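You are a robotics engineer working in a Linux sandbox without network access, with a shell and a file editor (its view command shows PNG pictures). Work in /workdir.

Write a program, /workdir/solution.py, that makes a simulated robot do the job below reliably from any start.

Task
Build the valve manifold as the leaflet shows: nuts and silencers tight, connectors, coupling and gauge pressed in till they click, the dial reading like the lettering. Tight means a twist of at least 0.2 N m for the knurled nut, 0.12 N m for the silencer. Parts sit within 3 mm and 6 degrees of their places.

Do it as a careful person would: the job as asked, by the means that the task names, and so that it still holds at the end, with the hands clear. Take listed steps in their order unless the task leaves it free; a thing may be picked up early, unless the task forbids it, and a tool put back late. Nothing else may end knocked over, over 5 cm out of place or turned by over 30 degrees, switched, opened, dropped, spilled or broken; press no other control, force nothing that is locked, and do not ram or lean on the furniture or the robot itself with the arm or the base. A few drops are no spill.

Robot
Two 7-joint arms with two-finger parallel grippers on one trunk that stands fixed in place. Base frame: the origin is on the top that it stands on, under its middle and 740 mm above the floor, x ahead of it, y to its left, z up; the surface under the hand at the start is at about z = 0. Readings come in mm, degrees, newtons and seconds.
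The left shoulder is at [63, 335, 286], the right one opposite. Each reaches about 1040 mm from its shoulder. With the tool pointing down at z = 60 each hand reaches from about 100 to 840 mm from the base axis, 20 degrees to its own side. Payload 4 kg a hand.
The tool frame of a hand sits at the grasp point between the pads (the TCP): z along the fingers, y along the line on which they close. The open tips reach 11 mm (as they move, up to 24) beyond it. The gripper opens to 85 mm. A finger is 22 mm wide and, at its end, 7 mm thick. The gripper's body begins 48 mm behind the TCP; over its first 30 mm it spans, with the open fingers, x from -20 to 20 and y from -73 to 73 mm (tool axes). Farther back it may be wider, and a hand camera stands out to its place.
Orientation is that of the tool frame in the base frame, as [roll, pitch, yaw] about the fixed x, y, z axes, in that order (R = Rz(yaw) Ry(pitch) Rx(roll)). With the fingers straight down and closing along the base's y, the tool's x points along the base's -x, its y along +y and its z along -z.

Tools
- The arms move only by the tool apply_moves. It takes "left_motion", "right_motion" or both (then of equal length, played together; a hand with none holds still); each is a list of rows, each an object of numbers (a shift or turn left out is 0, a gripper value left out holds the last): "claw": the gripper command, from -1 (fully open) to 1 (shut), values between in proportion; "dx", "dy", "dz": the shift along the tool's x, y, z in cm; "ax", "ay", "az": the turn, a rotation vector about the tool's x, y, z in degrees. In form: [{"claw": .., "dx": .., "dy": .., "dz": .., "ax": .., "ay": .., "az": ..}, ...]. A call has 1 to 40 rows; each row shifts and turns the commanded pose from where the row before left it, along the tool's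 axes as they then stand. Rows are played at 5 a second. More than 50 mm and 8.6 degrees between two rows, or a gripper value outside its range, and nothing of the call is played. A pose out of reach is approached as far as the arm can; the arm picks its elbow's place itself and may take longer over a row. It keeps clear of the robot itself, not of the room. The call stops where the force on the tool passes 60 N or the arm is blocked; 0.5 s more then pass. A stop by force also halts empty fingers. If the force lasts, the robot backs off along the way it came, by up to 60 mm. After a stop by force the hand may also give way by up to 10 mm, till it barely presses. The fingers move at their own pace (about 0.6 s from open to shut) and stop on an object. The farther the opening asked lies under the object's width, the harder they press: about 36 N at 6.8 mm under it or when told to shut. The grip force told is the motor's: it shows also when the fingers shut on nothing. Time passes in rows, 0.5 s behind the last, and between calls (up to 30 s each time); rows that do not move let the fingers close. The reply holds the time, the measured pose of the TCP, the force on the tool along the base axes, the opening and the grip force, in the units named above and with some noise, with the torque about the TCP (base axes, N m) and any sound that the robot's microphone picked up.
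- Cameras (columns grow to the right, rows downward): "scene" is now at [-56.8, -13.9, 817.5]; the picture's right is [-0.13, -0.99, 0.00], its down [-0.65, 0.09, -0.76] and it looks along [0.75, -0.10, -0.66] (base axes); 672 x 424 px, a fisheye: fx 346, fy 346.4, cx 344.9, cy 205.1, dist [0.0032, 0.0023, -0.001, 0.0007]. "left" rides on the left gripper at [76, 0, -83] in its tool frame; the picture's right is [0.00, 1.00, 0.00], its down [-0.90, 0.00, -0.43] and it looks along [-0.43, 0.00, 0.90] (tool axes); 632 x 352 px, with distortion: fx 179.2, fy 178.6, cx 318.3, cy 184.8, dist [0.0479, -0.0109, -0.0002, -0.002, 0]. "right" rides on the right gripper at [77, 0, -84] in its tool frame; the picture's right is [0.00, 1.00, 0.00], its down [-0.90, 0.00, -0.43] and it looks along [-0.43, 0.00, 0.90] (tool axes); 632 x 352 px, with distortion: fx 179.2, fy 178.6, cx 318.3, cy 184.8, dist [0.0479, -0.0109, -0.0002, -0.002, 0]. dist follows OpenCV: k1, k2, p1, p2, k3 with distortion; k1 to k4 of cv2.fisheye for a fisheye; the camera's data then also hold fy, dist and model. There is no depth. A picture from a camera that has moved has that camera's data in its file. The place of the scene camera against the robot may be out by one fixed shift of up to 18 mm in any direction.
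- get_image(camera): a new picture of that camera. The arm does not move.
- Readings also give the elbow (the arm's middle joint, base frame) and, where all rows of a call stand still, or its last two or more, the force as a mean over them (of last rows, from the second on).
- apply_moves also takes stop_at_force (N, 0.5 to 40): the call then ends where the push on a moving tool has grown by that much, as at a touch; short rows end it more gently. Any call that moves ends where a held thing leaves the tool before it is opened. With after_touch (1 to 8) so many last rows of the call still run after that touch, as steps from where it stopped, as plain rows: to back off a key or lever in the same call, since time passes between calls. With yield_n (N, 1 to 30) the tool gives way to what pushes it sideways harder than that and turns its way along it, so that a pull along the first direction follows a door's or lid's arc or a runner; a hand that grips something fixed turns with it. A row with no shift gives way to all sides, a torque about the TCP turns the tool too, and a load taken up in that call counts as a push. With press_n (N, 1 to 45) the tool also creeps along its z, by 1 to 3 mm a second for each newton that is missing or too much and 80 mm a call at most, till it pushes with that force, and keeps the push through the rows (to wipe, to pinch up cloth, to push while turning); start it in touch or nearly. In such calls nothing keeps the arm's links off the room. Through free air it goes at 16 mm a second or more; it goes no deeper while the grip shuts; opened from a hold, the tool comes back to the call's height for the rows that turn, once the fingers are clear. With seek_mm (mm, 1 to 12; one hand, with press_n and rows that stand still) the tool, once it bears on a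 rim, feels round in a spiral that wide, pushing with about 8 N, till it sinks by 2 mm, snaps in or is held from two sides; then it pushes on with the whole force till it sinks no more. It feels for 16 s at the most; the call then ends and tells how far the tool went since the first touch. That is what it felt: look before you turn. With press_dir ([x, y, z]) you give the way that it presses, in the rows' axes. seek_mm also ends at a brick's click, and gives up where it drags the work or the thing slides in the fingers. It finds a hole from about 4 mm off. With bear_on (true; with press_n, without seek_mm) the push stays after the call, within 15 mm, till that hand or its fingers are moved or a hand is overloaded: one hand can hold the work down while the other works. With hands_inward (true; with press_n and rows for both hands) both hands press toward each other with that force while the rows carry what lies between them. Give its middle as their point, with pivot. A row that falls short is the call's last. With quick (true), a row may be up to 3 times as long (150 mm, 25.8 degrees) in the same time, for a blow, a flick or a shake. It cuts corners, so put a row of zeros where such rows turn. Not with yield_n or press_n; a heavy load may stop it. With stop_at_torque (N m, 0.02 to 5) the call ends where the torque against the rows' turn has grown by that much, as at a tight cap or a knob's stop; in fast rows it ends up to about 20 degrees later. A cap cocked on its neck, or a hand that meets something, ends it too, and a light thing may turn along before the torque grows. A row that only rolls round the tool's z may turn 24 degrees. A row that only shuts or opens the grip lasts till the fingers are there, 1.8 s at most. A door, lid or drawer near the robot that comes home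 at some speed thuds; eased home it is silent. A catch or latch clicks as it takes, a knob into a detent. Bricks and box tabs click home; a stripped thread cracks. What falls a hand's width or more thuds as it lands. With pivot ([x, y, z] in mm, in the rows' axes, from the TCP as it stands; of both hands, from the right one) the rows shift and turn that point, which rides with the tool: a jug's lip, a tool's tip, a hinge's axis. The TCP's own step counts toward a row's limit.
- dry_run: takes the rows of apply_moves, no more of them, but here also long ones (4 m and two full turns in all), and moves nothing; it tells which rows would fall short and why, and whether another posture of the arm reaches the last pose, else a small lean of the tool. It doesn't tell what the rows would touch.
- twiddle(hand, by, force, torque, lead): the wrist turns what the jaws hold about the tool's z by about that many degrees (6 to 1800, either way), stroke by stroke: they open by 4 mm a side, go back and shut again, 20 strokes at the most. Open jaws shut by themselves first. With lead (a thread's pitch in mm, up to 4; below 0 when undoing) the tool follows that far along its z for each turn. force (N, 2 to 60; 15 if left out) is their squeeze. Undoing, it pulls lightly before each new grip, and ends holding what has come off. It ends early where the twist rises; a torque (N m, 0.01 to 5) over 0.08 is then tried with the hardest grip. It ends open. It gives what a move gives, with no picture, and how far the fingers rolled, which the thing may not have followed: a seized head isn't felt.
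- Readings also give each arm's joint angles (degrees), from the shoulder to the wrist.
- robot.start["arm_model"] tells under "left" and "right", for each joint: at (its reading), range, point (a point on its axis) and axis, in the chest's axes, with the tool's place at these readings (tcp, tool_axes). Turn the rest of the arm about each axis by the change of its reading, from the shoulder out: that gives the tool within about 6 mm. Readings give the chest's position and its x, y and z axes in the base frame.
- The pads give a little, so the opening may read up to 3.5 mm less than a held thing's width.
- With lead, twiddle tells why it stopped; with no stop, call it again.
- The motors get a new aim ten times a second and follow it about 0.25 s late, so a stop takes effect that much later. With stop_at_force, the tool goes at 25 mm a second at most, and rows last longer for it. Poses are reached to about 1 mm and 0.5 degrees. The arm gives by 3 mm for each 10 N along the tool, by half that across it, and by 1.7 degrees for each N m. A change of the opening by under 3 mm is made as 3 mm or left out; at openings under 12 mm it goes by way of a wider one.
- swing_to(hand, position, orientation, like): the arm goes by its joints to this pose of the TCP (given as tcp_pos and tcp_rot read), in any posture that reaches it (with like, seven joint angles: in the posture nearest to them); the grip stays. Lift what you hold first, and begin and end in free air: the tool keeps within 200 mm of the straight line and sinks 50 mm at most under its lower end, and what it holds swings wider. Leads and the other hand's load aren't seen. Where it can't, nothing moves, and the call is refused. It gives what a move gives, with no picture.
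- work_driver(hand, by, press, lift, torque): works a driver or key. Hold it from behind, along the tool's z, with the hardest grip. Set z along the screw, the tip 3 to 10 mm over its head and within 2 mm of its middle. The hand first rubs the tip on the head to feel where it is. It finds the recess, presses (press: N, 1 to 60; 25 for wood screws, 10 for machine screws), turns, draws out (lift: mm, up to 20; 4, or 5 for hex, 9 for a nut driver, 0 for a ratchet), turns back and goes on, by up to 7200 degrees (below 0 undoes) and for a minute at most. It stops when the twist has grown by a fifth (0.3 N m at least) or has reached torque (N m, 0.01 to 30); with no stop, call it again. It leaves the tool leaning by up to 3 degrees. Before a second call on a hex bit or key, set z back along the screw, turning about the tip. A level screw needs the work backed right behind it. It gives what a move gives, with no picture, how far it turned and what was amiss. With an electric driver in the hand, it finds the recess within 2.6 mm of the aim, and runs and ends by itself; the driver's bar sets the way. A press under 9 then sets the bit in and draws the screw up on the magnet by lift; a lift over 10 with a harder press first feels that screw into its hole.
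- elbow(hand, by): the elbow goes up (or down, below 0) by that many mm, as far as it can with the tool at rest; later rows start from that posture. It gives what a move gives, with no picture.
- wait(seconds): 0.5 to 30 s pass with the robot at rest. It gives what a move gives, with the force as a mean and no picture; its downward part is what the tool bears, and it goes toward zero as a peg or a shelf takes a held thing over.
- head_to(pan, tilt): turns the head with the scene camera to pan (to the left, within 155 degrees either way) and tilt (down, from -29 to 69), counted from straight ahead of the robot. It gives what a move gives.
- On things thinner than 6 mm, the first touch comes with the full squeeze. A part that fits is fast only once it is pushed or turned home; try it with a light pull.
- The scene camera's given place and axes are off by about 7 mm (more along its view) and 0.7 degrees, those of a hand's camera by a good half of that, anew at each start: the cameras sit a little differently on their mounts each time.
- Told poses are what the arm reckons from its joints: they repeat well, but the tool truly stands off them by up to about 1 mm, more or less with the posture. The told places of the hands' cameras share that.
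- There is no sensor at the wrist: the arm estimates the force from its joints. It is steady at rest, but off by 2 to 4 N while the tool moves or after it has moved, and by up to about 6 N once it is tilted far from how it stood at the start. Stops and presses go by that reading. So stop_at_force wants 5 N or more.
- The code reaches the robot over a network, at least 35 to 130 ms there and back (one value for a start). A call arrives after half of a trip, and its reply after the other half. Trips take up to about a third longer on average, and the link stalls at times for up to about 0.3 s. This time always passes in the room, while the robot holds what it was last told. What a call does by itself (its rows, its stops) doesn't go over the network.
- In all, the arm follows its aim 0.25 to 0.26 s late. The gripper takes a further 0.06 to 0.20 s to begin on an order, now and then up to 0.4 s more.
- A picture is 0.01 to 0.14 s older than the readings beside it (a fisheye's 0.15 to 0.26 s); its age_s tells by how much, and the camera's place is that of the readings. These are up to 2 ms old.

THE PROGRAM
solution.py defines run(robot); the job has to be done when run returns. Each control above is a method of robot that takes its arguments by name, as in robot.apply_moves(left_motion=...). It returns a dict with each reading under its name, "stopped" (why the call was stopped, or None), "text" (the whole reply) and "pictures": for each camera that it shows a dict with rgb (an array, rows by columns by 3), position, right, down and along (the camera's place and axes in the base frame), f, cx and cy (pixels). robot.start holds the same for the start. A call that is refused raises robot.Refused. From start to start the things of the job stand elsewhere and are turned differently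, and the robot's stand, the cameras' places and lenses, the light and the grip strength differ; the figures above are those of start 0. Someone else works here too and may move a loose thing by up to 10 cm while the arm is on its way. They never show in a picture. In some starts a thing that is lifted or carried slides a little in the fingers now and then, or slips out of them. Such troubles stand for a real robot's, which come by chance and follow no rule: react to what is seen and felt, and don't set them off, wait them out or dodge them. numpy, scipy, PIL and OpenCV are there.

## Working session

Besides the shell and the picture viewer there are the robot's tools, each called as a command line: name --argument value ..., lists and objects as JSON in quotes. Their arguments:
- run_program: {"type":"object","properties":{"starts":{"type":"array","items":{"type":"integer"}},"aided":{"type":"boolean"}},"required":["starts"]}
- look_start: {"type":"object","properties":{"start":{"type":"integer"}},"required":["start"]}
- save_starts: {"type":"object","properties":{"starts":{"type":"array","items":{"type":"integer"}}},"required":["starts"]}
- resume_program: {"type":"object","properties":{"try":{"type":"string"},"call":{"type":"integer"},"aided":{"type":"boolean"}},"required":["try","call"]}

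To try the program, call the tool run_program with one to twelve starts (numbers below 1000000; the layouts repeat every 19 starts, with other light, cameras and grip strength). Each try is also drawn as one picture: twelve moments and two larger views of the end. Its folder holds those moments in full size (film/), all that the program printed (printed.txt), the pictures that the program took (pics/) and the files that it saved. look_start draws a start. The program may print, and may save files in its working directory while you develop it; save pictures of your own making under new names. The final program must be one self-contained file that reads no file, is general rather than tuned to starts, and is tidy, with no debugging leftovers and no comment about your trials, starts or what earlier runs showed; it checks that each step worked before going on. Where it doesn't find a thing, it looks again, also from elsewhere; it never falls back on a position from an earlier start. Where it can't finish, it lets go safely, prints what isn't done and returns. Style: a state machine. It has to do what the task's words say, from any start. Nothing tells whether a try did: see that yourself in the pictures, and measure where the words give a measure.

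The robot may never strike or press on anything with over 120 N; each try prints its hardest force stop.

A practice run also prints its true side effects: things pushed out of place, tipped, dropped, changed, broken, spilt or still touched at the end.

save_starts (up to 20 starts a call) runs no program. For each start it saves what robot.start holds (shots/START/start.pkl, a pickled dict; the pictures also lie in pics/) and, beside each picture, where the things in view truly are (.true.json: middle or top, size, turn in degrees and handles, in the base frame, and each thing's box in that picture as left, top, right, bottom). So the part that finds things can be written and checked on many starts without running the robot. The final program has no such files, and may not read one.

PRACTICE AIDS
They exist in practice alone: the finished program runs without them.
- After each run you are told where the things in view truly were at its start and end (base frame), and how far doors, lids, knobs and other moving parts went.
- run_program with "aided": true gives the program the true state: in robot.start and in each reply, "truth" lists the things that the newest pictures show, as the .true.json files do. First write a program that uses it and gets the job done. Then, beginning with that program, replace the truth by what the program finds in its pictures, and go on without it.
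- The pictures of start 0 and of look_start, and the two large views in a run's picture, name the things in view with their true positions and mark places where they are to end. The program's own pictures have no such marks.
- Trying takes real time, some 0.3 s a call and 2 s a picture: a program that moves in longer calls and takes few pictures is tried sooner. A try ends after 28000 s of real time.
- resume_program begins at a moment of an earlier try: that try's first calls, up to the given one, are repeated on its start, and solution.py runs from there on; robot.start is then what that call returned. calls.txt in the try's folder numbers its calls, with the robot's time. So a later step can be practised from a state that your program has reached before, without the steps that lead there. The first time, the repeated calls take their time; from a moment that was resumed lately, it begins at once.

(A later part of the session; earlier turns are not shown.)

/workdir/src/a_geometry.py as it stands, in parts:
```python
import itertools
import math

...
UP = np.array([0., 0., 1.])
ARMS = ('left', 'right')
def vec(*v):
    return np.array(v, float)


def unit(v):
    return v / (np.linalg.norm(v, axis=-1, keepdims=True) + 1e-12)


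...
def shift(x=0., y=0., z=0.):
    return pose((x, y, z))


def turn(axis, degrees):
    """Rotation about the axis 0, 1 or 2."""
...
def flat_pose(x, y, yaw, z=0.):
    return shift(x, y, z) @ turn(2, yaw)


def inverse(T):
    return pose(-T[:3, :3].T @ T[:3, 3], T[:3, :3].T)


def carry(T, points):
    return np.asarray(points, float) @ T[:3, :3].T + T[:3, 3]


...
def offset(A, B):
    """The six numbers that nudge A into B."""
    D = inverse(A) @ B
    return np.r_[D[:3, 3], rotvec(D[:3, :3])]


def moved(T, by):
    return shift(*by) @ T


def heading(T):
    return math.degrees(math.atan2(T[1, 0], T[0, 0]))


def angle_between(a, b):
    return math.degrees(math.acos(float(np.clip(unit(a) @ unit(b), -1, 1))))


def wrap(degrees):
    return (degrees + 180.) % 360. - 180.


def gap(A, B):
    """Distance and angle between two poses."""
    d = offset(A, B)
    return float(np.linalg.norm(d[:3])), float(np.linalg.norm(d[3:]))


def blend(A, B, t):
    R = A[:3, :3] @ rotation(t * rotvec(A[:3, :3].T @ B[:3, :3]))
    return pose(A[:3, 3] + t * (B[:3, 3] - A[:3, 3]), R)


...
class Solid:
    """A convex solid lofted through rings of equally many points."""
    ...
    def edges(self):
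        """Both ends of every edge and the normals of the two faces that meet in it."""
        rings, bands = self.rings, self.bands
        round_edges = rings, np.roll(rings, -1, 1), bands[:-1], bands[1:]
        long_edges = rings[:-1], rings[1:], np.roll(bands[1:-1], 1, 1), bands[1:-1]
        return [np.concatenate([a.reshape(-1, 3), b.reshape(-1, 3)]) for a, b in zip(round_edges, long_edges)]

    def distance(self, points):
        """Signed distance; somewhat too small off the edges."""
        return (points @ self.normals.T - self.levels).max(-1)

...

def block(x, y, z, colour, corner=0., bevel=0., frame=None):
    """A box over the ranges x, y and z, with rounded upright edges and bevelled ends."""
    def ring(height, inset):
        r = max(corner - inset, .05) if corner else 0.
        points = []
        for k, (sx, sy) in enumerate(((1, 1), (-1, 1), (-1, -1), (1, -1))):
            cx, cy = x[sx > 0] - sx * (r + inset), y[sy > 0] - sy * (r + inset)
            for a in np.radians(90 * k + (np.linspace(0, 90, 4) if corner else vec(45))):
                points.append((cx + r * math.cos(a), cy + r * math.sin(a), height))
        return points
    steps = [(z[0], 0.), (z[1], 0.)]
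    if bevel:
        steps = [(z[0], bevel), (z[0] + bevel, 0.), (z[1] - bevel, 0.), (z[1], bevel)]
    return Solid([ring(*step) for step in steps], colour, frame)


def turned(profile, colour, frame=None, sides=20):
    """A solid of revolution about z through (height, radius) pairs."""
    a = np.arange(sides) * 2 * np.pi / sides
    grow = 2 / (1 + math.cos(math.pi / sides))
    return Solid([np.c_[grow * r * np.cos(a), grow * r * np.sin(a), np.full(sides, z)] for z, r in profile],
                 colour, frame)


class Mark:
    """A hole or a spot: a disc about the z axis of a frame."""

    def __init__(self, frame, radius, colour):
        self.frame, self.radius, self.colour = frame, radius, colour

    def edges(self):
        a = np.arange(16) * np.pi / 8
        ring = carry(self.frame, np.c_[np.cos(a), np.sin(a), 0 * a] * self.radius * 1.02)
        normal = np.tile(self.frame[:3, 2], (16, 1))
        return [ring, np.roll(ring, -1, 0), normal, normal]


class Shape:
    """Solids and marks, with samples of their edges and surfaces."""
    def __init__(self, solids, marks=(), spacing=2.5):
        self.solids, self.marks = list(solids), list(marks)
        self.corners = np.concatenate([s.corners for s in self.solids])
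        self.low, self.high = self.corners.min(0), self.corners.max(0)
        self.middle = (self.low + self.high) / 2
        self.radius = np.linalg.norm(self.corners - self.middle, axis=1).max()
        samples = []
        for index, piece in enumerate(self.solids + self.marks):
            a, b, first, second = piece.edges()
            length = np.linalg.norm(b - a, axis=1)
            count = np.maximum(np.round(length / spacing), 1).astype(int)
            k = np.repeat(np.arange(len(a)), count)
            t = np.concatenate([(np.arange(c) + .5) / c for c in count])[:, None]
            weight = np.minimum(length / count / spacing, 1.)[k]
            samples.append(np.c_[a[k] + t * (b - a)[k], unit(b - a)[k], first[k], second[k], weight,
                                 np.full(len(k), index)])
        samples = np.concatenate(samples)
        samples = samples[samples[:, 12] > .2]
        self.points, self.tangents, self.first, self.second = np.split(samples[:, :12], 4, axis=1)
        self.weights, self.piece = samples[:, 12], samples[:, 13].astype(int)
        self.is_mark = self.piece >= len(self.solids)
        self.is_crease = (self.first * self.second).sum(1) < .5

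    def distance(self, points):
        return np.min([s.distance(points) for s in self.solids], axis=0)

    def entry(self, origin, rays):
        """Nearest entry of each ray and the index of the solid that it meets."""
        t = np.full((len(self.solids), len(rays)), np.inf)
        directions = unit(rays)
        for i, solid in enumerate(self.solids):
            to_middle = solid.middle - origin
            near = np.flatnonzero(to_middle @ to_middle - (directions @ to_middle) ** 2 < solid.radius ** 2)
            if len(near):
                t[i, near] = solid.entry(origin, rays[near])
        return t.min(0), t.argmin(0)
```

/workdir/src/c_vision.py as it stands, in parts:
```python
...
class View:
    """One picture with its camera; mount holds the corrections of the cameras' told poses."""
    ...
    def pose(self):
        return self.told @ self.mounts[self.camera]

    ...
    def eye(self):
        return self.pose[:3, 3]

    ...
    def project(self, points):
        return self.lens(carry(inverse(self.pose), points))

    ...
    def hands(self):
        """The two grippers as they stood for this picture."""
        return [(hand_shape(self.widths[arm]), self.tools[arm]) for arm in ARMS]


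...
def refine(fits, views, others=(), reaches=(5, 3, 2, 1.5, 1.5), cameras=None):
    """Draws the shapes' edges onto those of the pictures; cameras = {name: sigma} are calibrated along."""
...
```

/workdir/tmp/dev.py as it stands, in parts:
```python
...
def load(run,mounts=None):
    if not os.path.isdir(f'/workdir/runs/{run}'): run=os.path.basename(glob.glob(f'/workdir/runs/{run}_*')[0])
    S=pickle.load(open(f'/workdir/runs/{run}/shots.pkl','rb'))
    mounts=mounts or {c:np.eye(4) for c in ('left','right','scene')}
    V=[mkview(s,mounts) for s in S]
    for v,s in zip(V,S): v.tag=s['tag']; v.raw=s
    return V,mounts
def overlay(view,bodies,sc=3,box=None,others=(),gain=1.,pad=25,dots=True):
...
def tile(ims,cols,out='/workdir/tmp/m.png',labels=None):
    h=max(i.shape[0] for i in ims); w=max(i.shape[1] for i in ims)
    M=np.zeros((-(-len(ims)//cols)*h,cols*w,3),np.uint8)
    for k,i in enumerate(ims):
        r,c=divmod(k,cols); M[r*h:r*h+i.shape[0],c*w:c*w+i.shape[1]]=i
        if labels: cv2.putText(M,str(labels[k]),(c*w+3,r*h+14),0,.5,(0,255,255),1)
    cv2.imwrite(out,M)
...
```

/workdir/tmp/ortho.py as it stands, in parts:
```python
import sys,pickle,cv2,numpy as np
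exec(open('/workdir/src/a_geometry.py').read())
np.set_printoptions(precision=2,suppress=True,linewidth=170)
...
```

View /workdir/tmp/m.png

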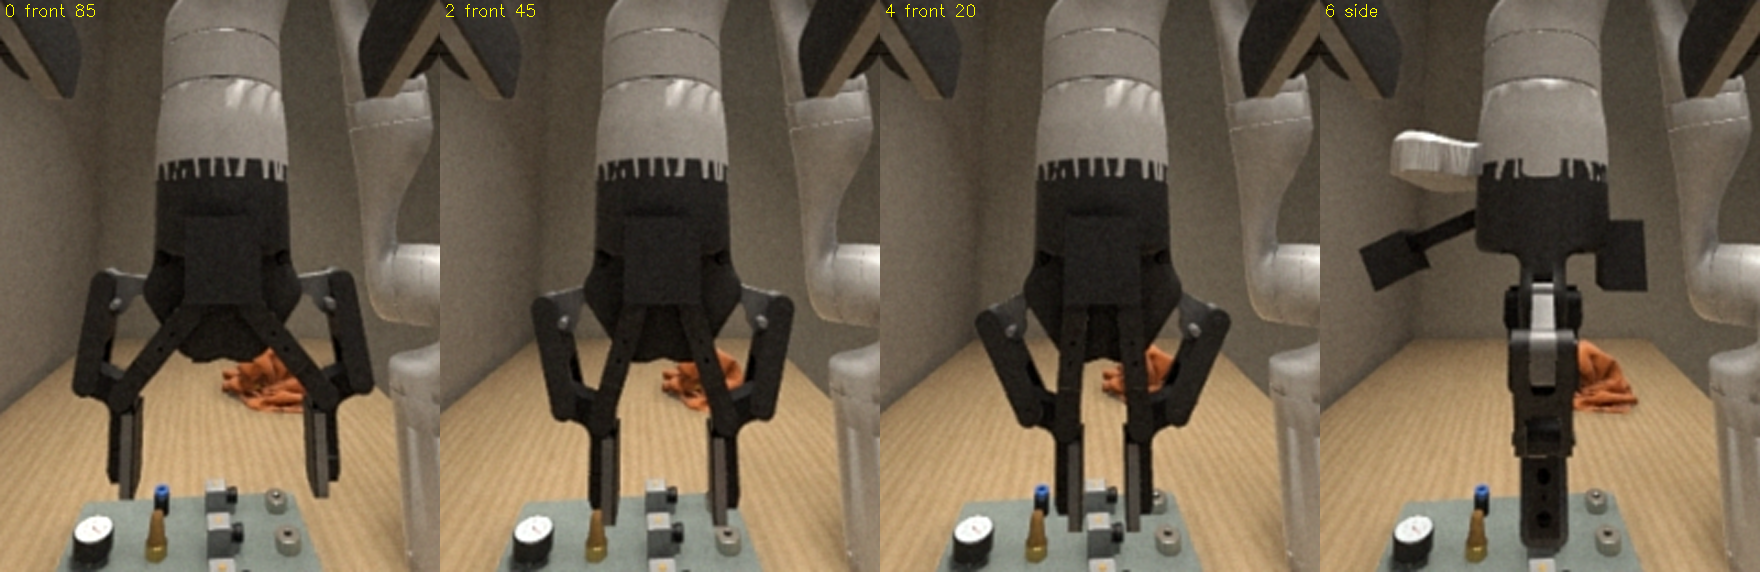

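```bash
cd /workdir; python - <<'EOF'
import re
s=open('src/a_geometry.py').read()
s=s.replace('''    def distance(self, points):
        """Signed distance; somewhat too small off the edges."""''','''    def surface(self, spacing):
        """Points spread over the faces, with their normals and areas."""
        rings = np.concatenate([self.rings[:1] * 0 + self.rings[0].mean(0), self.rings,
                                self.rings[:1] * 0 + self.rings[-1].mean(0)])
        after = np.roll(rings, -1, 1)
        samples = []
        for a, b, c, d, normal in zip(*(v.reshape(-1, 3) for v in (rings[:-1], after[:-1], rings[1:], after[1:],
                                                                   self.bands))):
            wide, long = np.linalg.norm([b - a, d - c], axis=1), np.linalg.norm(c + d - a - b) / 2
            rows = max(round(long / spacing), 1)
            for v in (np.arange(rows) + .5) / rows:
                width = wide[0] + v * (wide[1] - wide[0])
                count = max(round(width / spacing), 1)
                u = (np.arange(count)[:, None] + .5) / count
                points = (1 - v) * (a + u * (b - a)) + v * (c + u * (d - c))
                samples.append(np.c_[points, np.tile(np.r_[normal, width * long / rows / count], (count, 1))])
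        return thinned(np.concatenate(samples), spacing)

    def distance(self, points):
        """Signed distance; somewhat too small off the edges."""''')
s=s.replace('''def block(x, y, z''','''def thinned(samples, spacing):
    """Merges surface samples that lie close together and face the same way."""
    cells = np.c_[np.floor(samples[:, :3] / spacing + .37), np.round(samples[:, 3:6] * 1.4)]
    _, group = np.unique(cells, axis=0, return_inverse=True)
    area = samples[:, 6] + 1e-6
    sums = np.stack([np.bincount(group.ravel(), samples[:, k] * area) for k in range(6)], 1)
    total = np.bincount(group.ravel(), area)
    return np.c_[sums[:, :3] / total[:, None], unit(sums[:, 3:]), total]


def block(x, y, z''')
s=s.replace('''class Mark:''','''def prism(outline, x, colour, frame=None):
    """The convex hull of points in the y-z plane, drawn out over the range x."""
    hull = cv2.convexHull(np.array(outline, np.float32))[:, 0]
    return Solid([np.c_[np.full(len(hull), end), hull] for end in x], colour, frame)


class Mark:''')
s=s.replace('''        self.is_crease = (self.first * self.second).sum(1) < .5
''','''        self.is_crease = (self.first * self.second).sum(1) < .5
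        self.spacing = spacing

    @functools.cached_property
    def skin(self):
        """Points of the outer surface with their normals, areas and colours."""
        samples = [solid.surface(1.4 * self.spacing) for solid in self.solids]
        colours = np.concatenate([[s.colour] * len(points) for s, points in zip(self.solids, samples)]).astype('U8')
        samples = np.concatenate(samples)
        outside = self.distance(samples[:, :3] + .6 * samples[:, 3:6]) > 0
        samples, colours = samples[outside], colours[outside]
        for mark in self.marks:
            local = carry(inverse(mark.frame), samples[:, :3])
            colours[(np.hypot(local[:, 0], local[:, 1]) < mark.radius) & (np.abs(local[:, 2]) < .5)] = mark.colour
        return samples[:, :3], samples[:, 3:6], samples[:, 6], colours
''')
s=s.replace('import itertools\n','import functools\nimport itertools\n')
open('src/a_geometry.py','w').write(s)
EOF
cat > src/b_models.py <<'EOF'


# ---------------------------------------------------------------------------
# The things of the job. Every frame has z up and its front toward -y.
# ---------------------------------------------------------------------------

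PLATE_TOP, TRAY_TOP, STUD_TOP = 26., 22., 97.
STUDS = (-58., 0., 58.)
COLUMNS = (-61., 0., 61.)
FORWARD = turn(0, 90)
FLIPPED = turn(0, 180)


def hole(x, y, z, diameter, colour='black'):
    return Mark(shift(x, y, z), diameter / 2, colour)


def rod(low, high, radius, colour, frame=None, sides=20):
    return turned([(low, radius), (high, radius)], colour, frame, sides)


PLATE = Shape([block((-130, 130), (-55, 55), (0, PLATE_TOP), 'metal', corner=1)]
              + [rod(PLATE_TOP, 83, 4.6, 'brass', shift(x, 22), 12) for x in STUDS]
              + [rod(83, STUD_TOP, 3.9, 'brass', shift(x, 22), 12) for x in STUDS]
              + [rod(PLATE_TOP, 36, 2, 'metal', shift(x, 35), 8) for x in STUDS],
              [hole(x, 30, PLATE_TOP, 14) for x in (-111, 111)] + [hole(x, 9, PLATE_TOP, 5) for x in STUDS]
              + [hole(-105, -30, PLATE_TOP, 9.8), hole(105, -30, PLATE_TOP, 12)], spacing=3.5)
TRAY = Shape([block((-88, 88), (-129, 129), (0, TRAY_TOP), 'tray', corner=1)], spacing=6)

SEAL = Shape([block((-16, 16), (-21, 21), (0, 4), 'red', corner=3)],
             [Mark(side @ shift(0, y, 2), d / 2, 'none') for side in (shift(z=2), shift(z=2) @ FLIPPED)
              for y, d in ((0, 10.5), (-13, 6), (13, 6))], spacing=2)
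BODY = Shape([block((-16, 16), (-21, 21), (0, 22), 'blue', corner=1),
              rod(22, 29, 2, 'metal', shift(0, 13), 8), rod(21, 31, 4.6, 'brass', shift(z=12) @ FORWARD, 12)],
             [hole(0, 0, 22, 12.4), Mark(FLIPPED, 6, 'black')], spacing=2)
COIL = Shape([block((-15, 15), (-19, 20), (0, 32), 'black', corner=3),
              block((-14, 14), (-50, -19), (0, 12), 'black', corner=1)],
             [hole(0, 0, 32, 10.5), hole(-6, -35.5, 12, 4.5), hole(6, -35.5, 12, 4.5)], spacing=2)
NUT = Shape([rod(0, 12.5, 12.7, 'metal')], [hole(0, 0, 12.5, 9.7), Mark(FLIPPED, 4.8, 'black')], spacing=2)
CONNECTOR = Shape([block((-12, 12), (-12, 12), (0, 26), 'grey', corner=1.5, bevel=.8),
                   rod(12, 16, 5.5, 'black', shift(z=13.5) @ FORWARD, 12),
                   rod(16, 26, 7.3, 'black', shift(z=13.5) @ FORWARD, 12),
                   rod(26, 27, 3, 'brass', sides=12)]
                  + [rod(-9, 0, 1.5, 'metal', shift(x), 8) for x in (-6, 6)], spacing=2)
SILENCER = Shape([rod(0, 10.7, 11.3, 'brass'), turned([(10.7, 9.8), (35, 5.5)], 'bronze'), rod(-9, 0, 5, 'brass')],
                 spacing=2)
COUPLING = Shape([rod(0, 19.4, 9.2, 'black'), rod(19.4, 23.7, 8.3, 'blue'), rod(-13, 0, 4, 'metal')],
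                 [hole(0, 0, 23.7, 7.8)], spacing=2)
GAUGE = Shape([rod(0, 20, 20, 'black', sides=28), rod(-20, 0, 4, 'brass')], [hole(0, 0, 20, 35, 'white')], spacing=2)
EOF
cat > src/d_arms.py <<'EOF'


# ---------------------------------------------------------------------------
# The robot's own build: gripper, joints, and the parts that stand still
# ---------------------------------------------------------------------------

UPPER_ARM, FOREARM, WRIST = 420.8, 314.4, 309.5
SHOULDERS = {'left': vec(60, 330, 286), 'right': vec(60, -330, 286)}
SENSES = {'left': vec(-1, 1, 1, 1, 1, 1, 1), 'right': vec(1, 1, -1, 1, -1, 1, -1)}
JOINT_LOW, JOINT_HIGH = vec(-175, -126, -175, 2, -175, -117, -175), vec(175, 126, 175, 145, 175, 117, 175)
CAMERA = vec(76, 0, -83)
PAD_HALF, PAD_LENGTH, FULL_OPENING = 11., 38., 85.
HALF_TURN = np.diag([-1., -1., 1.])


def tip_reach(width):
    """How far the fingertips stand beyond the TCP at this opening."""
    return 11 + .94 * (math.sqrt(57.15 ** 2 - (min(width, FULL_OPENING) / 2 - 4.9) ** 2) - 43.04)


def finger_solids(width):
    tip, y = tip_reach(width), width / 2
    solids = []
    for side in (np.eye(4), turn(2, 180)):
        knuckle = [(y, tip - 38), (y + 14, tip - 37), (y + 31, tip - 44), (y + 32, tip - 52),
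                   (62 + y / 7, -64 - y / 2.3), (56 + y / 7, -72 - y / 2.3), (8, -86), (8, -72)]
        solids += [block((-PAD_HALF, PAD_HALF), (y, y + 7), (tip - PAD_LENGTH, tip), 'hand', frame=side),
                   prism([(y + 7, tip - 5), (y + 13.5, tip - 9), (y + 13.5, tip - 40), (y + 7, tip - 40)],
                         (-10, 10), 'hand', side),
                   prism(knuckle, (-15, 15), 'hand', side)]
    return solids + [prism([(-20, -48), (20, -48), (40, -80), (-40, -80)], (-20, 20), 'hand')]


@functools.lru_cache(maxsize=None)
def hand_shape(width):
    return Shape(finger_solids(width), spacing=4)


@functools.lru_cache(maxsize=None)
def finger_points(width):
    """Points over the fingers, their links and the palm."""
    shape = hand_shape(width)
    return np.concatenate([shape.corners, shape.points, shape.skin[0]])


def balls(radius, *centres):
    return [(*centre, radius) for centre in centres]


HAND_BALLS = np.array(
    balls(22, *[(0, y, -82) for y in (-22, 0, 22)])
    + balls(41, *[(0, 0, z) for z in range(-118, -260, -22)])
    + balls(13, *[(-45, y, z) for y in (-8, 8) for z in (-91, -109)])
    + balls(13, *[(x, y, z) for x, z in ((72, -91), (88, -98), (80, -106), (64, -102)) for y in (-6, 6)])
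    + balls(10, (52, 0, -110), (42, 0, -116))
    + balls(21, *[(x, y, -151) for x in (46, 68) for y in (-25, 0, 25)])
    + balls(50, (0, 0, -280)) + balls(66, (0, 0, -WRIST)), float)


@functools.lru_cache(maxsize=None)
def finger_balls(width):
    """A few balls that hold the fingers, for paths through free air."""
    tip, y = tip_reach(width), width / 2
    return np.array([ball for s in (-1, 1) for ball in
                     balls(14, (0, s * (y + 6), tip - 9), (0, s * (y + 6), tip - 27))
                     + balls(21, (0, s * (y + 16), tip - 49), (0, s * 50, -76))] + balls(26, (0, 0, -68)), float)


TRUNK = Shape([rod(0, 25, 52, 'robot'), block((-40, 76), (-27, 27), (60, 108), 'robot'), rod(0, 100, 36, 'robot'),
               Solid([[(x + dx, y, z) for x, y in ((25, 25), (-25, 25), (-25, -25), (25, -25))]
                      for dx, z in ((-15, 100), (-85, 850))], 'robot')]
              + [rod(0, 340, 52, 'robot', shift(*SHOULDERS[arm][:2]), 12) for arm in ARMS], spacing=20)


def joint_turn(axis, degrees):
    return turn(axis, degrees)[:3, :3]


def forward(arm, joints):
    """Elbow, wrist and tool pose at these joint angles."""
    a = SENSES[arm] * joints
    R = joint_turn(2, a[0]) @ joint_turn(1, a[1])
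    elbow = SHOULDERS[arm] + UPPER_ARM * R[:, 2]
    R = R @ joint_turn(2, a[2]) @ joint_turn(1, a[3])
    wrist = elbow + FOREARM * R[:, 2]
    R = R @ joint_turn(2, a[4]) @ joint_turn(1, a[5]) @ joint_turn(2, a[6]) @ HALF_TURN
    return elbow, wrist, pose(wrist + WRIST * R[:, 2], R)


def stretch(arm, T):
    """Distance from the shoulder to the wrist."""
    return float(np.linalg.norm(T[:3, 3] - WRIST * T[:3, 2] - SHOULDERS[arm]))


def joints_for(arm, T, swivel=0., slack=1.5):
    """Joint angles for a tool pose with the elbow up and swivelled sideways, or None."""
    reach = T[:3, 3] - WRIST * T[:3, 2] - SHOULDERS[arm]
    length = math.sqrt(reach @ reach)
    if not 200 < length < UPPER_ARM + FOREARM - 8 or math.hypot(*reach[:2]) < 80:
        return None
    line = reach / length
    along = (UPPER_ARM ** 2 - FOREARM ** 2 + length ** 2) / (2 * length)
    upward = unit(UP - line[2] * line)
    sideways = unit(vec(-line[1], line[0], 0))
    elbow = along * line + math.sqrt(UPPER_ARM ** 2 - along ** 2) * (
        math.cos(math.radians(swivel)) * upward + math.sin(math.radians(swivel)) * sideways)
    sign = 1. if elbow[:2] @ line[:2] >= 0 else -1.
    a = np.zeros(7)
    a[0] = math.degrees(math.atan2(sign * elbow[1], sign * elbow[0]))
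    a[1] = sign * math.degrees(math.acos(min(elbow[2] / UPPER_ARM, 1.)))
    R = joint_turn(2, a[0]) @ joint_turn(1, a[1])
    x, y, z = (reach - elbow) @ R / FOREARM
    a[2], a[3] = math.degrees(math.atan2(y, x)), math.degrees(math.acos(min(z, 1.)))
    M = (R @ joint_turn(2, a[2]) @ joint_turn(1, a[3])).T @ T[:3, :3] @ HALF_TURN
    a[4:] = np.degrees([math.atan2(M[1, 2], M[0, 2]), math.acos(min(M[2, 2], 1.)), math.atan2(M[2, 1], -M[2, 0])])
    if abs(a[4]) > 110:
        a[4:] = wrap(a[4] + 180), -a[5], wrap(a[6] + 180)
    joints = SENSES[arm] * a
    return joints if (joints > JOINT_LOW + slack).all() and (joints < JOINT_HIGH - slack).all() else None


def link_balls(arm, joints):
    """Balls that hold the upper arm and the forearm."""
    elbow, wrist, _ = forward(arm, joints)
    upper = SHOULDERS[arm] + np.linspace(.35, 1, 6)[:, None] * (elbow - SHOULDERS[arm])
    lower = elbow + np.linspace(.15, .85, 5)[:, None] * (wrist - elbow)
    return np.r_[np.c_[upper, np.full(6, 64.)], np.c_[lower, np.full(5, 56.)]]
EOF
sed -i 's/return \[(hand_shape(self.widths\[arm\]), self.tools\[arm\]) for arm in ARMS\]/return [(hand_shape(round(self.widths[arm])), self.tools[arm]) for arm in ARMS]/' src/c_vision.py
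cat > tmp/g2.py <<'EOF'
exec(open('/workdir/tmp/dev.py').read())
V,M=load('005',pickle.load(open('tmp/m004.pkl','rb')))
ims=[]
for i in (0,4,6,1,5,8):
    v=V[i]; T=v.tools['right']; w=round(v.widths['right'])
    sc=2.4 if v.camera=='left' else 2.4; box=(220,0,420,260) if v.camera=='left' else (200,92,440,352)
    im=overlay(v,[],sc,box,gain=1.8)
    def px(p): return tuple(((p-box[:2]+.5)*sc-.5).round().astype(int))
    sh=hand_shape(w)
    for p in v.project(carry(T,sh.points)): cv2.circle(im,px(p),0,(0,255,0),-1)
    if v.camera=='left':
      for b in HAND_BALLS:
        c=carry(T,b[:3]); cv2.circle(im,px(v.project(c)),int(b[3]*179/((c-v.eye)@v.pose[:3,2])*sc),(0,255,255),1)
    ims.append(im[::-1,::-1])
tile(ims,3)
t=time.time(); print([len(finger_points(w)) for w in (30,31)],time.time()-t)
t=time.time(); print([len(s.skin[0]) for s in (PLATE,TRAY,SEAL,BODY,COIL,NUT,CONNECTOR,SILENCER,COUPLING,GAUGE)],time.time()-t)
rng=np.random.default_rng(0)
for v in V[:3]+V[8:11]:
  for a in ARMS:
    q=np.array(v.raw[a+'_joint angles']); e,w,T=forward(a,q); print(a,q,np.round(gap(T,v.tools[a]),1),e-v.raw[a+'_elbow'],joints_for(a,v.tools[a]))
EOF
python tmp/g2.py
```

```text
[1773, 1775] 0.027680397033691406
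[3631, 1594, 382, 845, 1188, 198, 666, 360, 276, 629] 0.14359045028686523
left [-11.8   4.5  -4.5 133.6 -74.3  83.4 -42. ] [1.3 0.1] [ 2.32 -5.25  0.6 ] [ -7.31   4.31   0.   133.64 -74.49  83.62 -42.  ]
right [  50.7   12.3    2.9  107.7   -0.6   60.2 -137.2] [1.1 0.1] [-4.42  3.27  0.24] [  48.49   12.34   -0.    107.68    0.15   60.13 -138.27]
left [-11.8   4.5  -4.5 133.6 -74.3  83.4 -42. ] [1.3 0.1] [ 2.32 -5.25  0.6 ] [ -7.31   4.31   0.   133.64 -74.49  83.62 -42.  ]
right [  50.7   12.3    2.9  107.7   -0.6   60.2 -137.2] [1.1 0.1] [-4.42  3.27  0.24] [  48.49   12.34   -0.    107.68    0.15   60.13 -138.27]
left [-11.8   4.5  -4.5 133.6 -74.3  83.4 -42. ] [1.2 0.1] [ 2.32 -5.25  0.6 ] [ -7.33   4.32  -0.   133.64 -74.47  83.64 -41.99]
right [  50.7   12.3    3.   107.7   -0.6   60.2 -137.7] [1.7 0. ] [-4.42  3.27  0.24] [  48.49   12.34   -0.    107.68    0.15   60.13 -138.77]
left [ -11.4    0.9    2.5  111.    -0.2   68.3 -125.8] [1.3 0.1] [ 0.58 -5.69 -0.35] [ -13.67    1.02    0.    110.89   -0.13   68.25 -126.08]
right [ 47.3  12.4  -1.  107.6   0.3  60.1 -58.3] [1.7 0. ] [-3.82  3.41 -0.02] [ 48.38  12.33  -0.   107.75   0.06  60.   -58.31]
left [  8.6   8.9  -1.9 136.  -82.7  63.9 -39.2] [1.  0.1] [-0.53 -5.64 -0.37] [ 10.5    8.92  -0.   136.04 -82.91  64.13 -39.2 ]
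right [ 47.3  12.4  -1.  107.6   0.3  60.1 -58.3] [1.7 0.1] [-3.82  3.41 -0.02] [ 48.3   12.36  -0.   107.71  -0.04  60.07 -58.18]
left [ 10.6  40.6  -0.7  94.8 -58.6  97.7 -38.7] [1.3 0. ] [-0.83 -5.37  0.4 ] [ 11.19  40.55  -0.    94.86 -58.93  97.94 -38.58]
right [ 47.3  12.4  -1.  107.6   0.3  60.1 -58.3] [1.7 0.1] [-3.82  3.41 -0.02] [ 48.3   12.37  -0.   107.72  -0.04  60.05 -58.18]
```

View /workdir/tmp/m.png

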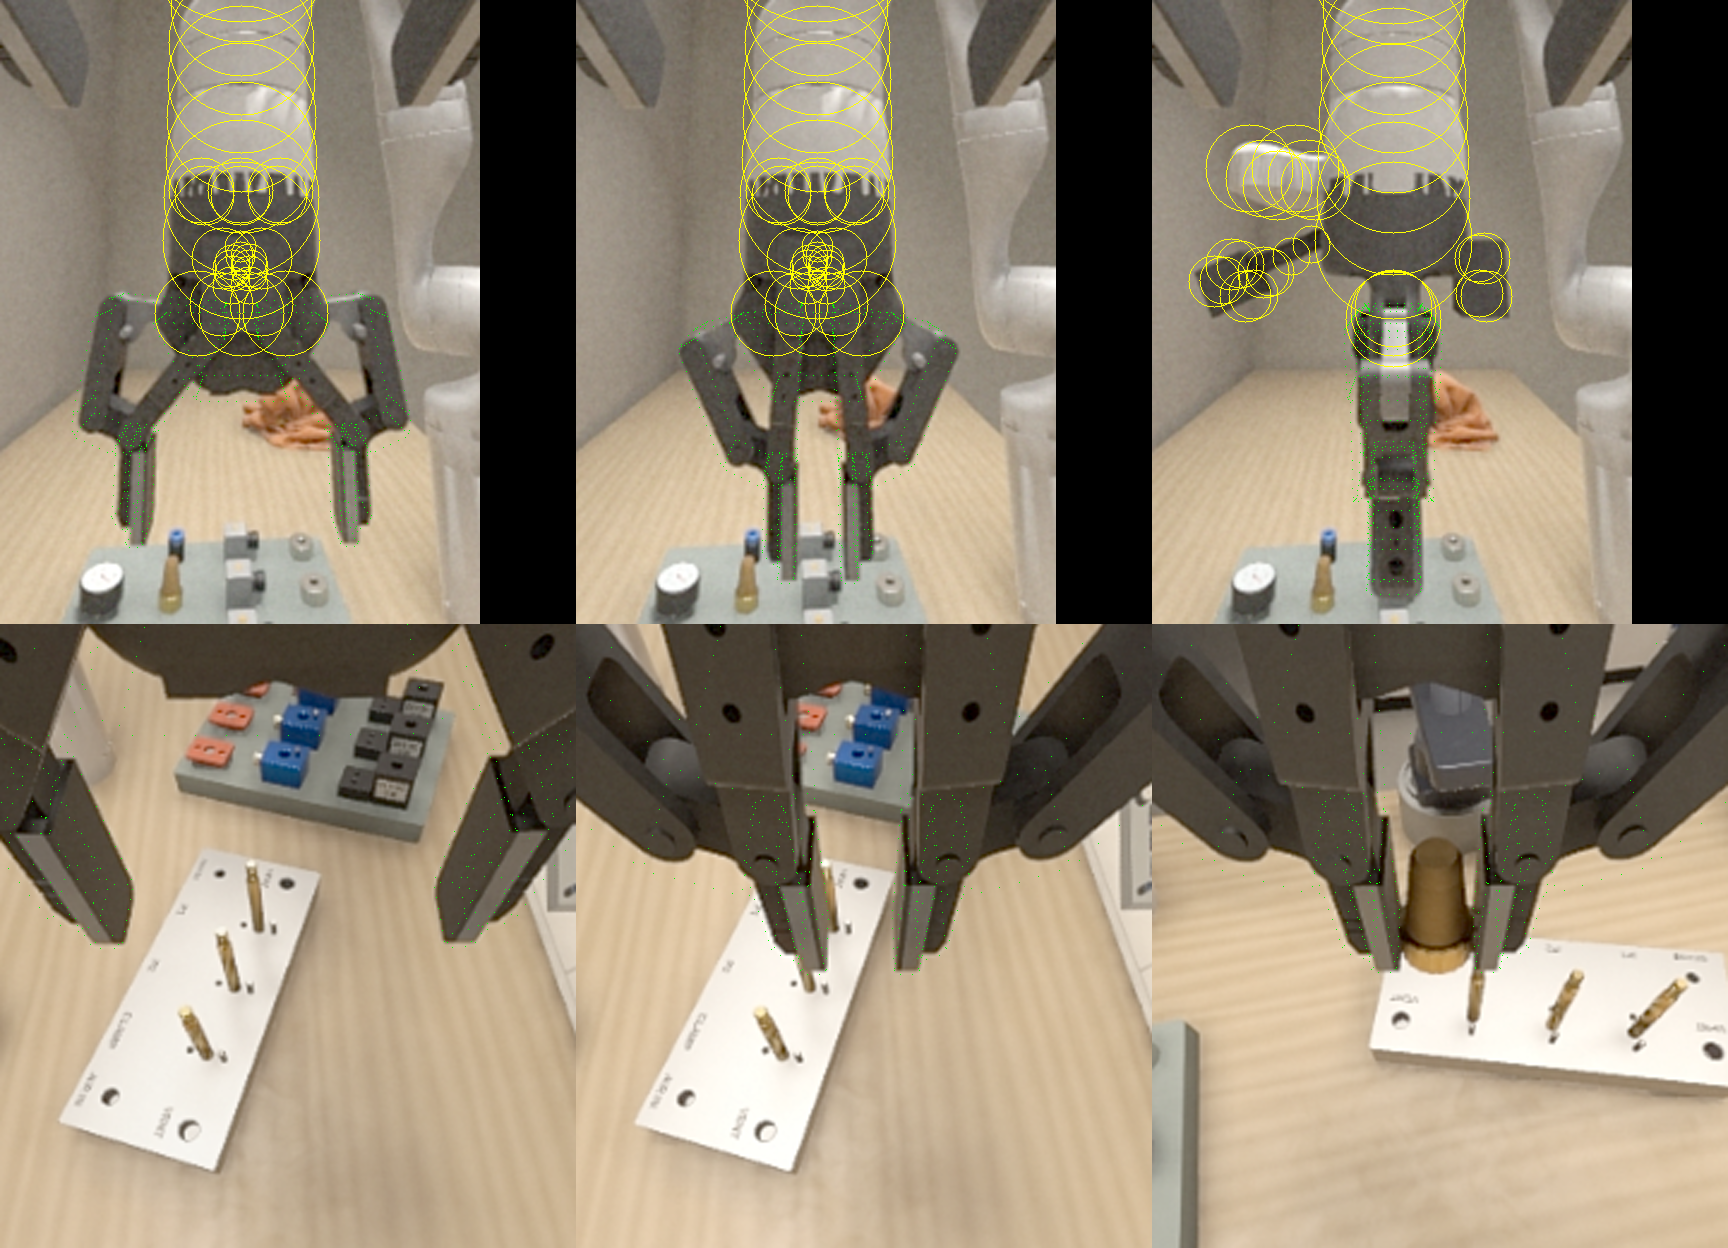

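```bash
cd /workdir; cat > src/e_rig.py <<'EOF'


# ---------------------------------------------------------------------------
# The link to the robot
# ---------------------------------------------------------------------------

STILL = {'dz': 0.}


def claw(width):
    return float(np.clip(1 - 2 * width / FULL_OPENING, -1, 1))


def row(delta):
    """A row of apply_moves from a shift in millimetres and a rotation vector."""
    return dict(zip(('dx', 'dy', 'dz', 'ax', 'ay', 'az'), map(float, np.r_[delta[:3] / 10, delta[3:]])))


class Rig:
    """Keeps the newest readings and the commanded tool poses."""

    def __init__(self, robot):
        self.robot, self.readings = robot, dict(robot.start)
        self.mounts = {camera: np.eye(4) for camera in ARMS + ('scene',)}
        self.aims = {arm: self.tool(arm) for arm in ARMS}

    def call(self, control, **arguments):
        reply = getattr(self.robot, control)(**arguments)
        self.readings.update(reply)
        return reply

    def tool(self, arm):
        angles = self.readings[arm + '_tcp_rot']
        return pose(self.readings[arm + '_tcp_pos'], Rotation.from_euler('xyz', angles, degrees=True).as_matrix())

    def joints(self, arm):
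        return np.array(self.readings[arm + '_joint angles'], float)

    def width(self, arm):
        return float(self.readings[arm + '_gripper_width'])

    def force(self, arm):
        return np.array(self.readings[arm + '_wrist_force'], float)

    def look(self, camera):
        picture = self.robot.get_image(camera=camera)['pictures'][camera]
        return View(camera, picture, self.mounts, {arm: self.tool(arm) for arm in ARMS},
                    {arm: self.width(arm) for arm in ARMS})

    def play(self, arm, rows, **guards):
        return self.call('apply_moves', **{arm + '_motion': rows}, **guards)

    def rows_to(self, arm, goal, step):
        start = self.aims[arm]
        distance, angle = gap(start, goal)
        count = max(math.ceil(distance / step), math.ceil(angle / 8), 1)
        stations = [blend(start, goal, k / count) for k in range(count + 1)]
        return [row(offset(a, b)) for a, b in zip(stations, stations[1:])]

    def move(self, arm, goal, step=45., settle=False, **guards):
        """A straight move; tells whether it ran to its end."""
        rows = self.rows_to(arm, goal, step) + [STILL] * settle
        for first in range(0, len(rows), 40):
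            if self.play(arm, rows[first:first + 40], **guards)['stopped']:
                self.aims[arm] = self.tool(arm)
                return False
        self.aims[arm] = goal
        return True

    def swing(self, arm, goal, joints):
        angles = Rotation.from_matrix(goal[:3, :3]).as_euler('xyz', degrees=True)
        reply = self.call('swing_to', hand=arm, position=goal[:3, 3].tolist(), orientation=angles.tolist(),
                          like=joints.tolist())
        self.aims[arm] = self.tool(arm) if reply['stopped'] else goal
        return not reply['stopped']

    def grip(self, arm, width):
        self.play(arm, [{'claw': claw(width)}])
        return self.width(arm)
EOF
cat > src/xlib.py <<'EOF'

import pickle, time
np.set_printoptions(precision=2, suppress=True, linewidth=170)
SHOTS = []
def keep(rig, v, tag):
    d = {k: x for k, x in rig.readings.items() if k not in ('pictures', 'arm_model', 'truth')}
    d.update(cam=v.camera, tag=tag, pic=v.picture); SHOTS.append(d); return v
def snap(rig, cam, tag=''):
    picture = rig.robot.get_image(camera=cam)['pictures'][cam]
    v = View(cam, picture, rig.mounts, {arm: rig.tool(arm) for arm in ARMS}, {arm: rig.width(arm) for arm in ARMS}); v.picture = picture
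    return keep(rig, v, tag)
def save(): pickle.dump(SHOTS, open('shots.pkl', 'wb'))
def st(rig, h):
    l = rig.readings
    ex = ' | '.join(x for x in l['text'].split('\n') if not x.startswith(('left_', 'right_', 'chest', 'head pan', 'time', 'stopped in', 'stopped:')) and 'joints allow' not in x)
    return f"t{l['time']:.1f} p{l[h+'_tcp_pos']} F{l[h+'_wrist_force']} w{l[h+'_gripper_width']} g{l[h+'_grasp_force']} st:{str(l['stopped'])[:75]} {ex[:260]}"
def down(yaw=0, pitch=0): return turn(2, yaw) @ turn(1, -pitch) @ turn(1, 180)
def go(rig, h, T):
    q = joints_for(h, T)
    if q is None: print('no ik', T[:3, 3]); q = rig.joints(h)
    rig.swing(h, T, q)
def aimcam(target, dist, yaw, pitch, ang=15):
    T = down(yaw, pitch); d = T[:3, :3] @ vec(-math.sin(math.radians(ang)), 0, math.cos(math.radians(ang)))
    return moved(T, vec(*target) - d * dist - T[:3, :3] @ CAMERA)
def mkhold(z, width, depth, yaw, pitch=0, side=0):
    return shift(z=z) @ down(yaw, pitch) @ shift(side, 0, depth - tip_reach(width))
def desc(T): return f"p{np.round(T[:3,3],2)} yaw{heading(T):.2f} tilt{angle_between(T[:3,2],UP):.2f}"
EOF
python - <<'EOF'
import pickle,numpy as np
M=pickle.load(open('/workdir/tmp/m004.pkl','rb'))
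open('/workdir/src/x16.py','w').write('\nM16 = '+repr({k:np.round(v,6).tolist() for k,v in M.items()})+'\n')
EOF
cat > src/e7.py <<'EOF'

def run(robot):
    try: main(robot)
    finally: save()
def main(robot):
    rig = Rig(robot); rig.mounts.update({k: np.array(v) for k, v in M16.items()})
    A = flat_pose(306, 339, -108) @ shift(0, 24); B = flat_pose(297, -324, -86) @ shift(.5, 41.8)
    S = {'plate': flat_pose(235.5, 35.8, -106.55)}; built = []
    PARK = {'left': moved(down(70), (130, 540, 360)), 'right': moved(down(180), (270, -360, 360))}
    def fetch(h, name, shape, T, G, width):
        o = 'left' if h == 'right' else 'right'; s = 1 if h == 'right' else -1
        go(rig, h, moved(T @ G, (0, 0, 150))); rig.grip(h, width + 22)
        rig.move(h, T @ G @ shift(z=-45), settle=True)
        v = snap(rig, h, name + ' pre'); f = Fit(shape, T, (3, 3, .5, 1, 1, 3)); refine([f], [v])
        print(name, 'fit', offset(T, f.pose), round(f.match, 2)); T = flat_pose(*f.pose[:2, 3], heading(f.pose) if name in ('seal', 'body', 'coil', 'conn') else heading(T), T[2, 3])
        rig.move(h, T @ G, step=15, settle=True); G = inverse(T) @ rig.tool(h); rig.grip(h, 0); print(' grip', st(rig, h))
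        rig.move(h, moved(rig.aims[h], (0, 0, 30)), step=10); rig.move(h, moved(rig.aims[h], (0, 0, 120)), settle=True)
        v = snap(rig, h, name + ' held'); f = Fit(shape, inverse(G), (2, 2, 2, 3, 3, 3), h); refine([f], [v]); print(' in hand', offset(inverse(G), f.pose), round(f.match, 2), f.spread)
        c = vec(300, -s * 40, 270)
        go(rig, o, aimcam(c + (0, 0, -30), 170, -s * 90, 85, 0))
        for yaw, pitch in ((170 * s, 0), (s * 90, 60)):
            go(rig, h, moved(down(yaw, pitch), c)); rig.play(h, [STILL]); snap(rig, o, name + ' shown')
        go(rig, o, PARK[o])
        return G
    def above(h, name, shape, seat, G, lift):
        go(rig, h, moved(S['plate'] @ seat @ G, (0, 0, lift + 80)))
        rig.move(h, moved(S['plate'] @ seat @ G, (0, 0, lift + 8)), settle=True)
        v = snap(rig, h, name + ' over'); f = Fit(PLATE, S['plate'], (2, 2, .3, .1, .1, 1)); g = Fit(shape, inverse(G), (2, 2, 2, 3, 3, 3), h)
        refine([f, g], [v], [(s, S['plate'] @ T) for s, T in built]); print(' plate', desc(f.pose), round(f.match, 2), 'in hand', offset(inverse(G), g.pose), round(g.match, 2)); S['plate'] = f.pose
        goal = f.pose @ seat @ G
        rig.move(h, moved(goal, (0, 0, lift + 3)), settle=True)
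        return goal
    def leave(h, name, shape, seat, width):
        rig.grip(h, width + 12); rig.move(h, moved(rig.aims[h], (0, 0, 70)), step=20, settle=True)
        v = snap(rig, h, name + ' left'); f = Fit(PLATE, S['plate'], (2, 2, .3, .1, .1, 1)); g = Fit(shape, S['plate'] @ seat, (2, 2, 3, 3, 3, 3))
        refine([f, g], [v], [(s, S['plate'] @ T) for s, T in built]); print(' after', desc(f.pose), offset(f.pose @ seat, g.pose), round(g.match, 2))
        built.append((shape, seat)); rig.move(h, moved(rig.aims[h], (0, 0, 80)))
    def lower(h, goal, dz, force=8, step=5):
        rig.move(h, moved(goal, (0, 0, dz)), step=step, stop_at_force=force); print(' lower', rig.tool(h)[:3, 3] - goal[:3, 3], st(rig, h))
    def press(h, goal, n, rows=5):
        rig.play(h, [STILL] * rows, press_n=n); rig.aims[h] = rig.tool(h); print(' press', n, rig.tool(h)[:3, 3] - goal[:3, 3], st(rig, h))
    go(rig, 'right', PARK['right'])
    h = 'left'
    for name, shape, T, G, w, z, lift, dz in (('seal', SEAL, A @ shift(61, -98.5, 29), mkhold(2, 32, -1, -90, 25, -8), 32, 26, 71, 2.5), ('body', BODY, A @ shift(61, -18.5, 22), mkhold(11, 32, 4, -90, 8), 32, 30, 67, -2), ('coil', COIL, A @ shift(61, 89.5, 22), mkhold(16, 30, 6, -90), 30, 52, 45, -2)):
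        G = fetch(h, name, shape, T, G, w); seat = shift(0, 22, z)
        goal = above(h, name, shape, seat, G, lift); lower(h, goal, dz); leave(h, name, shape, seat, w)
    go(rig, h, PARK[h]); h = 'right'
    G = fetch(h, 'nut', NUT, B @ shift(-61, -105, 22), mkhold(6, 25, 4, -90, 0), 25); seat = shift(0, 22, 84)
    goal = above(h, 'nut', NUT, seat, G, 13); lower(h, goal, -2, 6, 3); snap(rig, h, 'nut on')
    for k in range(3):
        r = rig.call('twiddle', hand=h, by=1800, force=15, lead=1.25, torque=.3); print(' twiddle', rig.tool(h)[:3, 3] - goal[:3, 3], st(rig, h), rig.joints(h)); rig.aims[h] = rig.tool(h)
        if r['stopped']: break
    leave(h, 'nut', NUT, seat, 25)
    for name, shape, T, G, w, seat, lift in (('conn', CONNECTOR, B @ shift(-61, -32, 22), mkhold(13, 24, 7, -90), 24, shift(0, -13.5, 64), 9), ('gauge', GAUGE, B @ shift(0, 99, 22), mkhold(10, 40, 7, -90), 40, shift(-105, -30, 26), 22), ('coupling', COUPLING, B @ shift(60, 33, 22), mkhold(10, 18, 6, -90), 18, shift(105, -30, 26), 14)):
        G = fetch(h, name, shape, T, G, w)
        goal = above(h, name, shape, seat, G, lift); lower(h, goal, -2, 6, 3)
        for n in (8, 14, 20, 28): press(h, goal, n)
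        leave(h, name, shape, seat, w)
    c = S['plate'][:3, 3] + (0, 0, 50)
    for yaw, pitch in ((170, 30), (90, 35), (-20, 35)):
        go(rig, h, aimcam(c, 230, yaw, pitch)); rig.play(h, [STILL]); snap(rig, h, 'end')
EOF
cat src/[a-e]_*.py src/xlib.py src/x16.py src/e7.py > solution.py; python -c "
exec(open('/workdir/solution.py').read())
A = flat_pose(306, 339, -108) @ shift(0, 24); B = flat_pose(297, -324, -86) @ shift(.5, 41.8)
for h,T,G in (('left',A@shift(61,-98.5,29),mkhold(2,32,-1,-90,25,-8)),('left',A@shift(61,-18.5,22),mkhold(11,32,4,-90,8)),('left',A@shift(61,89.5,22),mkhold(16,30,6,-90)),('right',B@shift(-61,-105,22),mkhold(6,25,4,-90)),('right',B@shift(-61,-32,22),mkhold(13,24,7,-90))):
    print((T@G)[:3,3],stretch(h,T@G),joints_for(h,T@G),carry(G,finger_points(32))[:,2].min())
"
```

```text
[219.14 303.08  56.35] 295.83184945937074 [ 13.36  31.84  -0.   135.4    3.2   37.73   1.67] 1.6384530018145504
[294.93 278.46  52.05] 292.54938975422925 [ 13.23  27.35   0.   136.     1.59  24.63   3.28] 5.508023614473
[395.09 245.91  55.42] 354.3830838738201 [ 14.09  30.24   0.   124.62   0.    25.14   3.91] 10.177434086046723
[ 229.73 -268.06   47.79] 194.23778354440975 None 2.5458807921299353
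[ 302.56 -262.96   51.85] 262.6868975991345 [ 15.45  25.09   0.   141.44  -0.    13.47 -11.45] 6.6068337751354385
```

```bash
cd /workdir; python - <<'EOF'
s=open('src/e7.py').read()
s=s.replace("mkhold(2, 32, -1, -90, 25, -8)","mkhold(2, 32, 2, -90, 25, -8)")
s=s.replace("    go(rig, h, PARK[h]); h = 'right'\n","")
s=s.replace("    leave(h, 'nut', NUT, seat, 25)\n","    leave(h, 'nut', NUT, seat, 25); go(rig, h, PARK[h]); h = 'right'\n")
s=s.replace("'right': moved(down(180), (270, -360, 360))","'right': moved(down(110), (200, -560, 360))")
open('src/e7.py','w').write(s)
EOF
cat src/[a-e]_*.py src/xlib.py src/x16.py src/e7.py > solution.py; python -c "
exec(open('/workdir/solution.py').read())
print(joints_for('right',moved(down(110), (200, -560, 360))),carry(mkhold(2,32,2,-90,25,-8),finger_points(32))[:,2].min())
c=finger_points(32); p=carry(mkhold(2,32,2,-90,25,-8),c); print(p[p[:,2].argmin()])"
```

```text
[-58.67  -5.89  -0.   102.3   -0.    83.59 -11.33] -1.080470359295397
[23.    1.87 -1.08]
```

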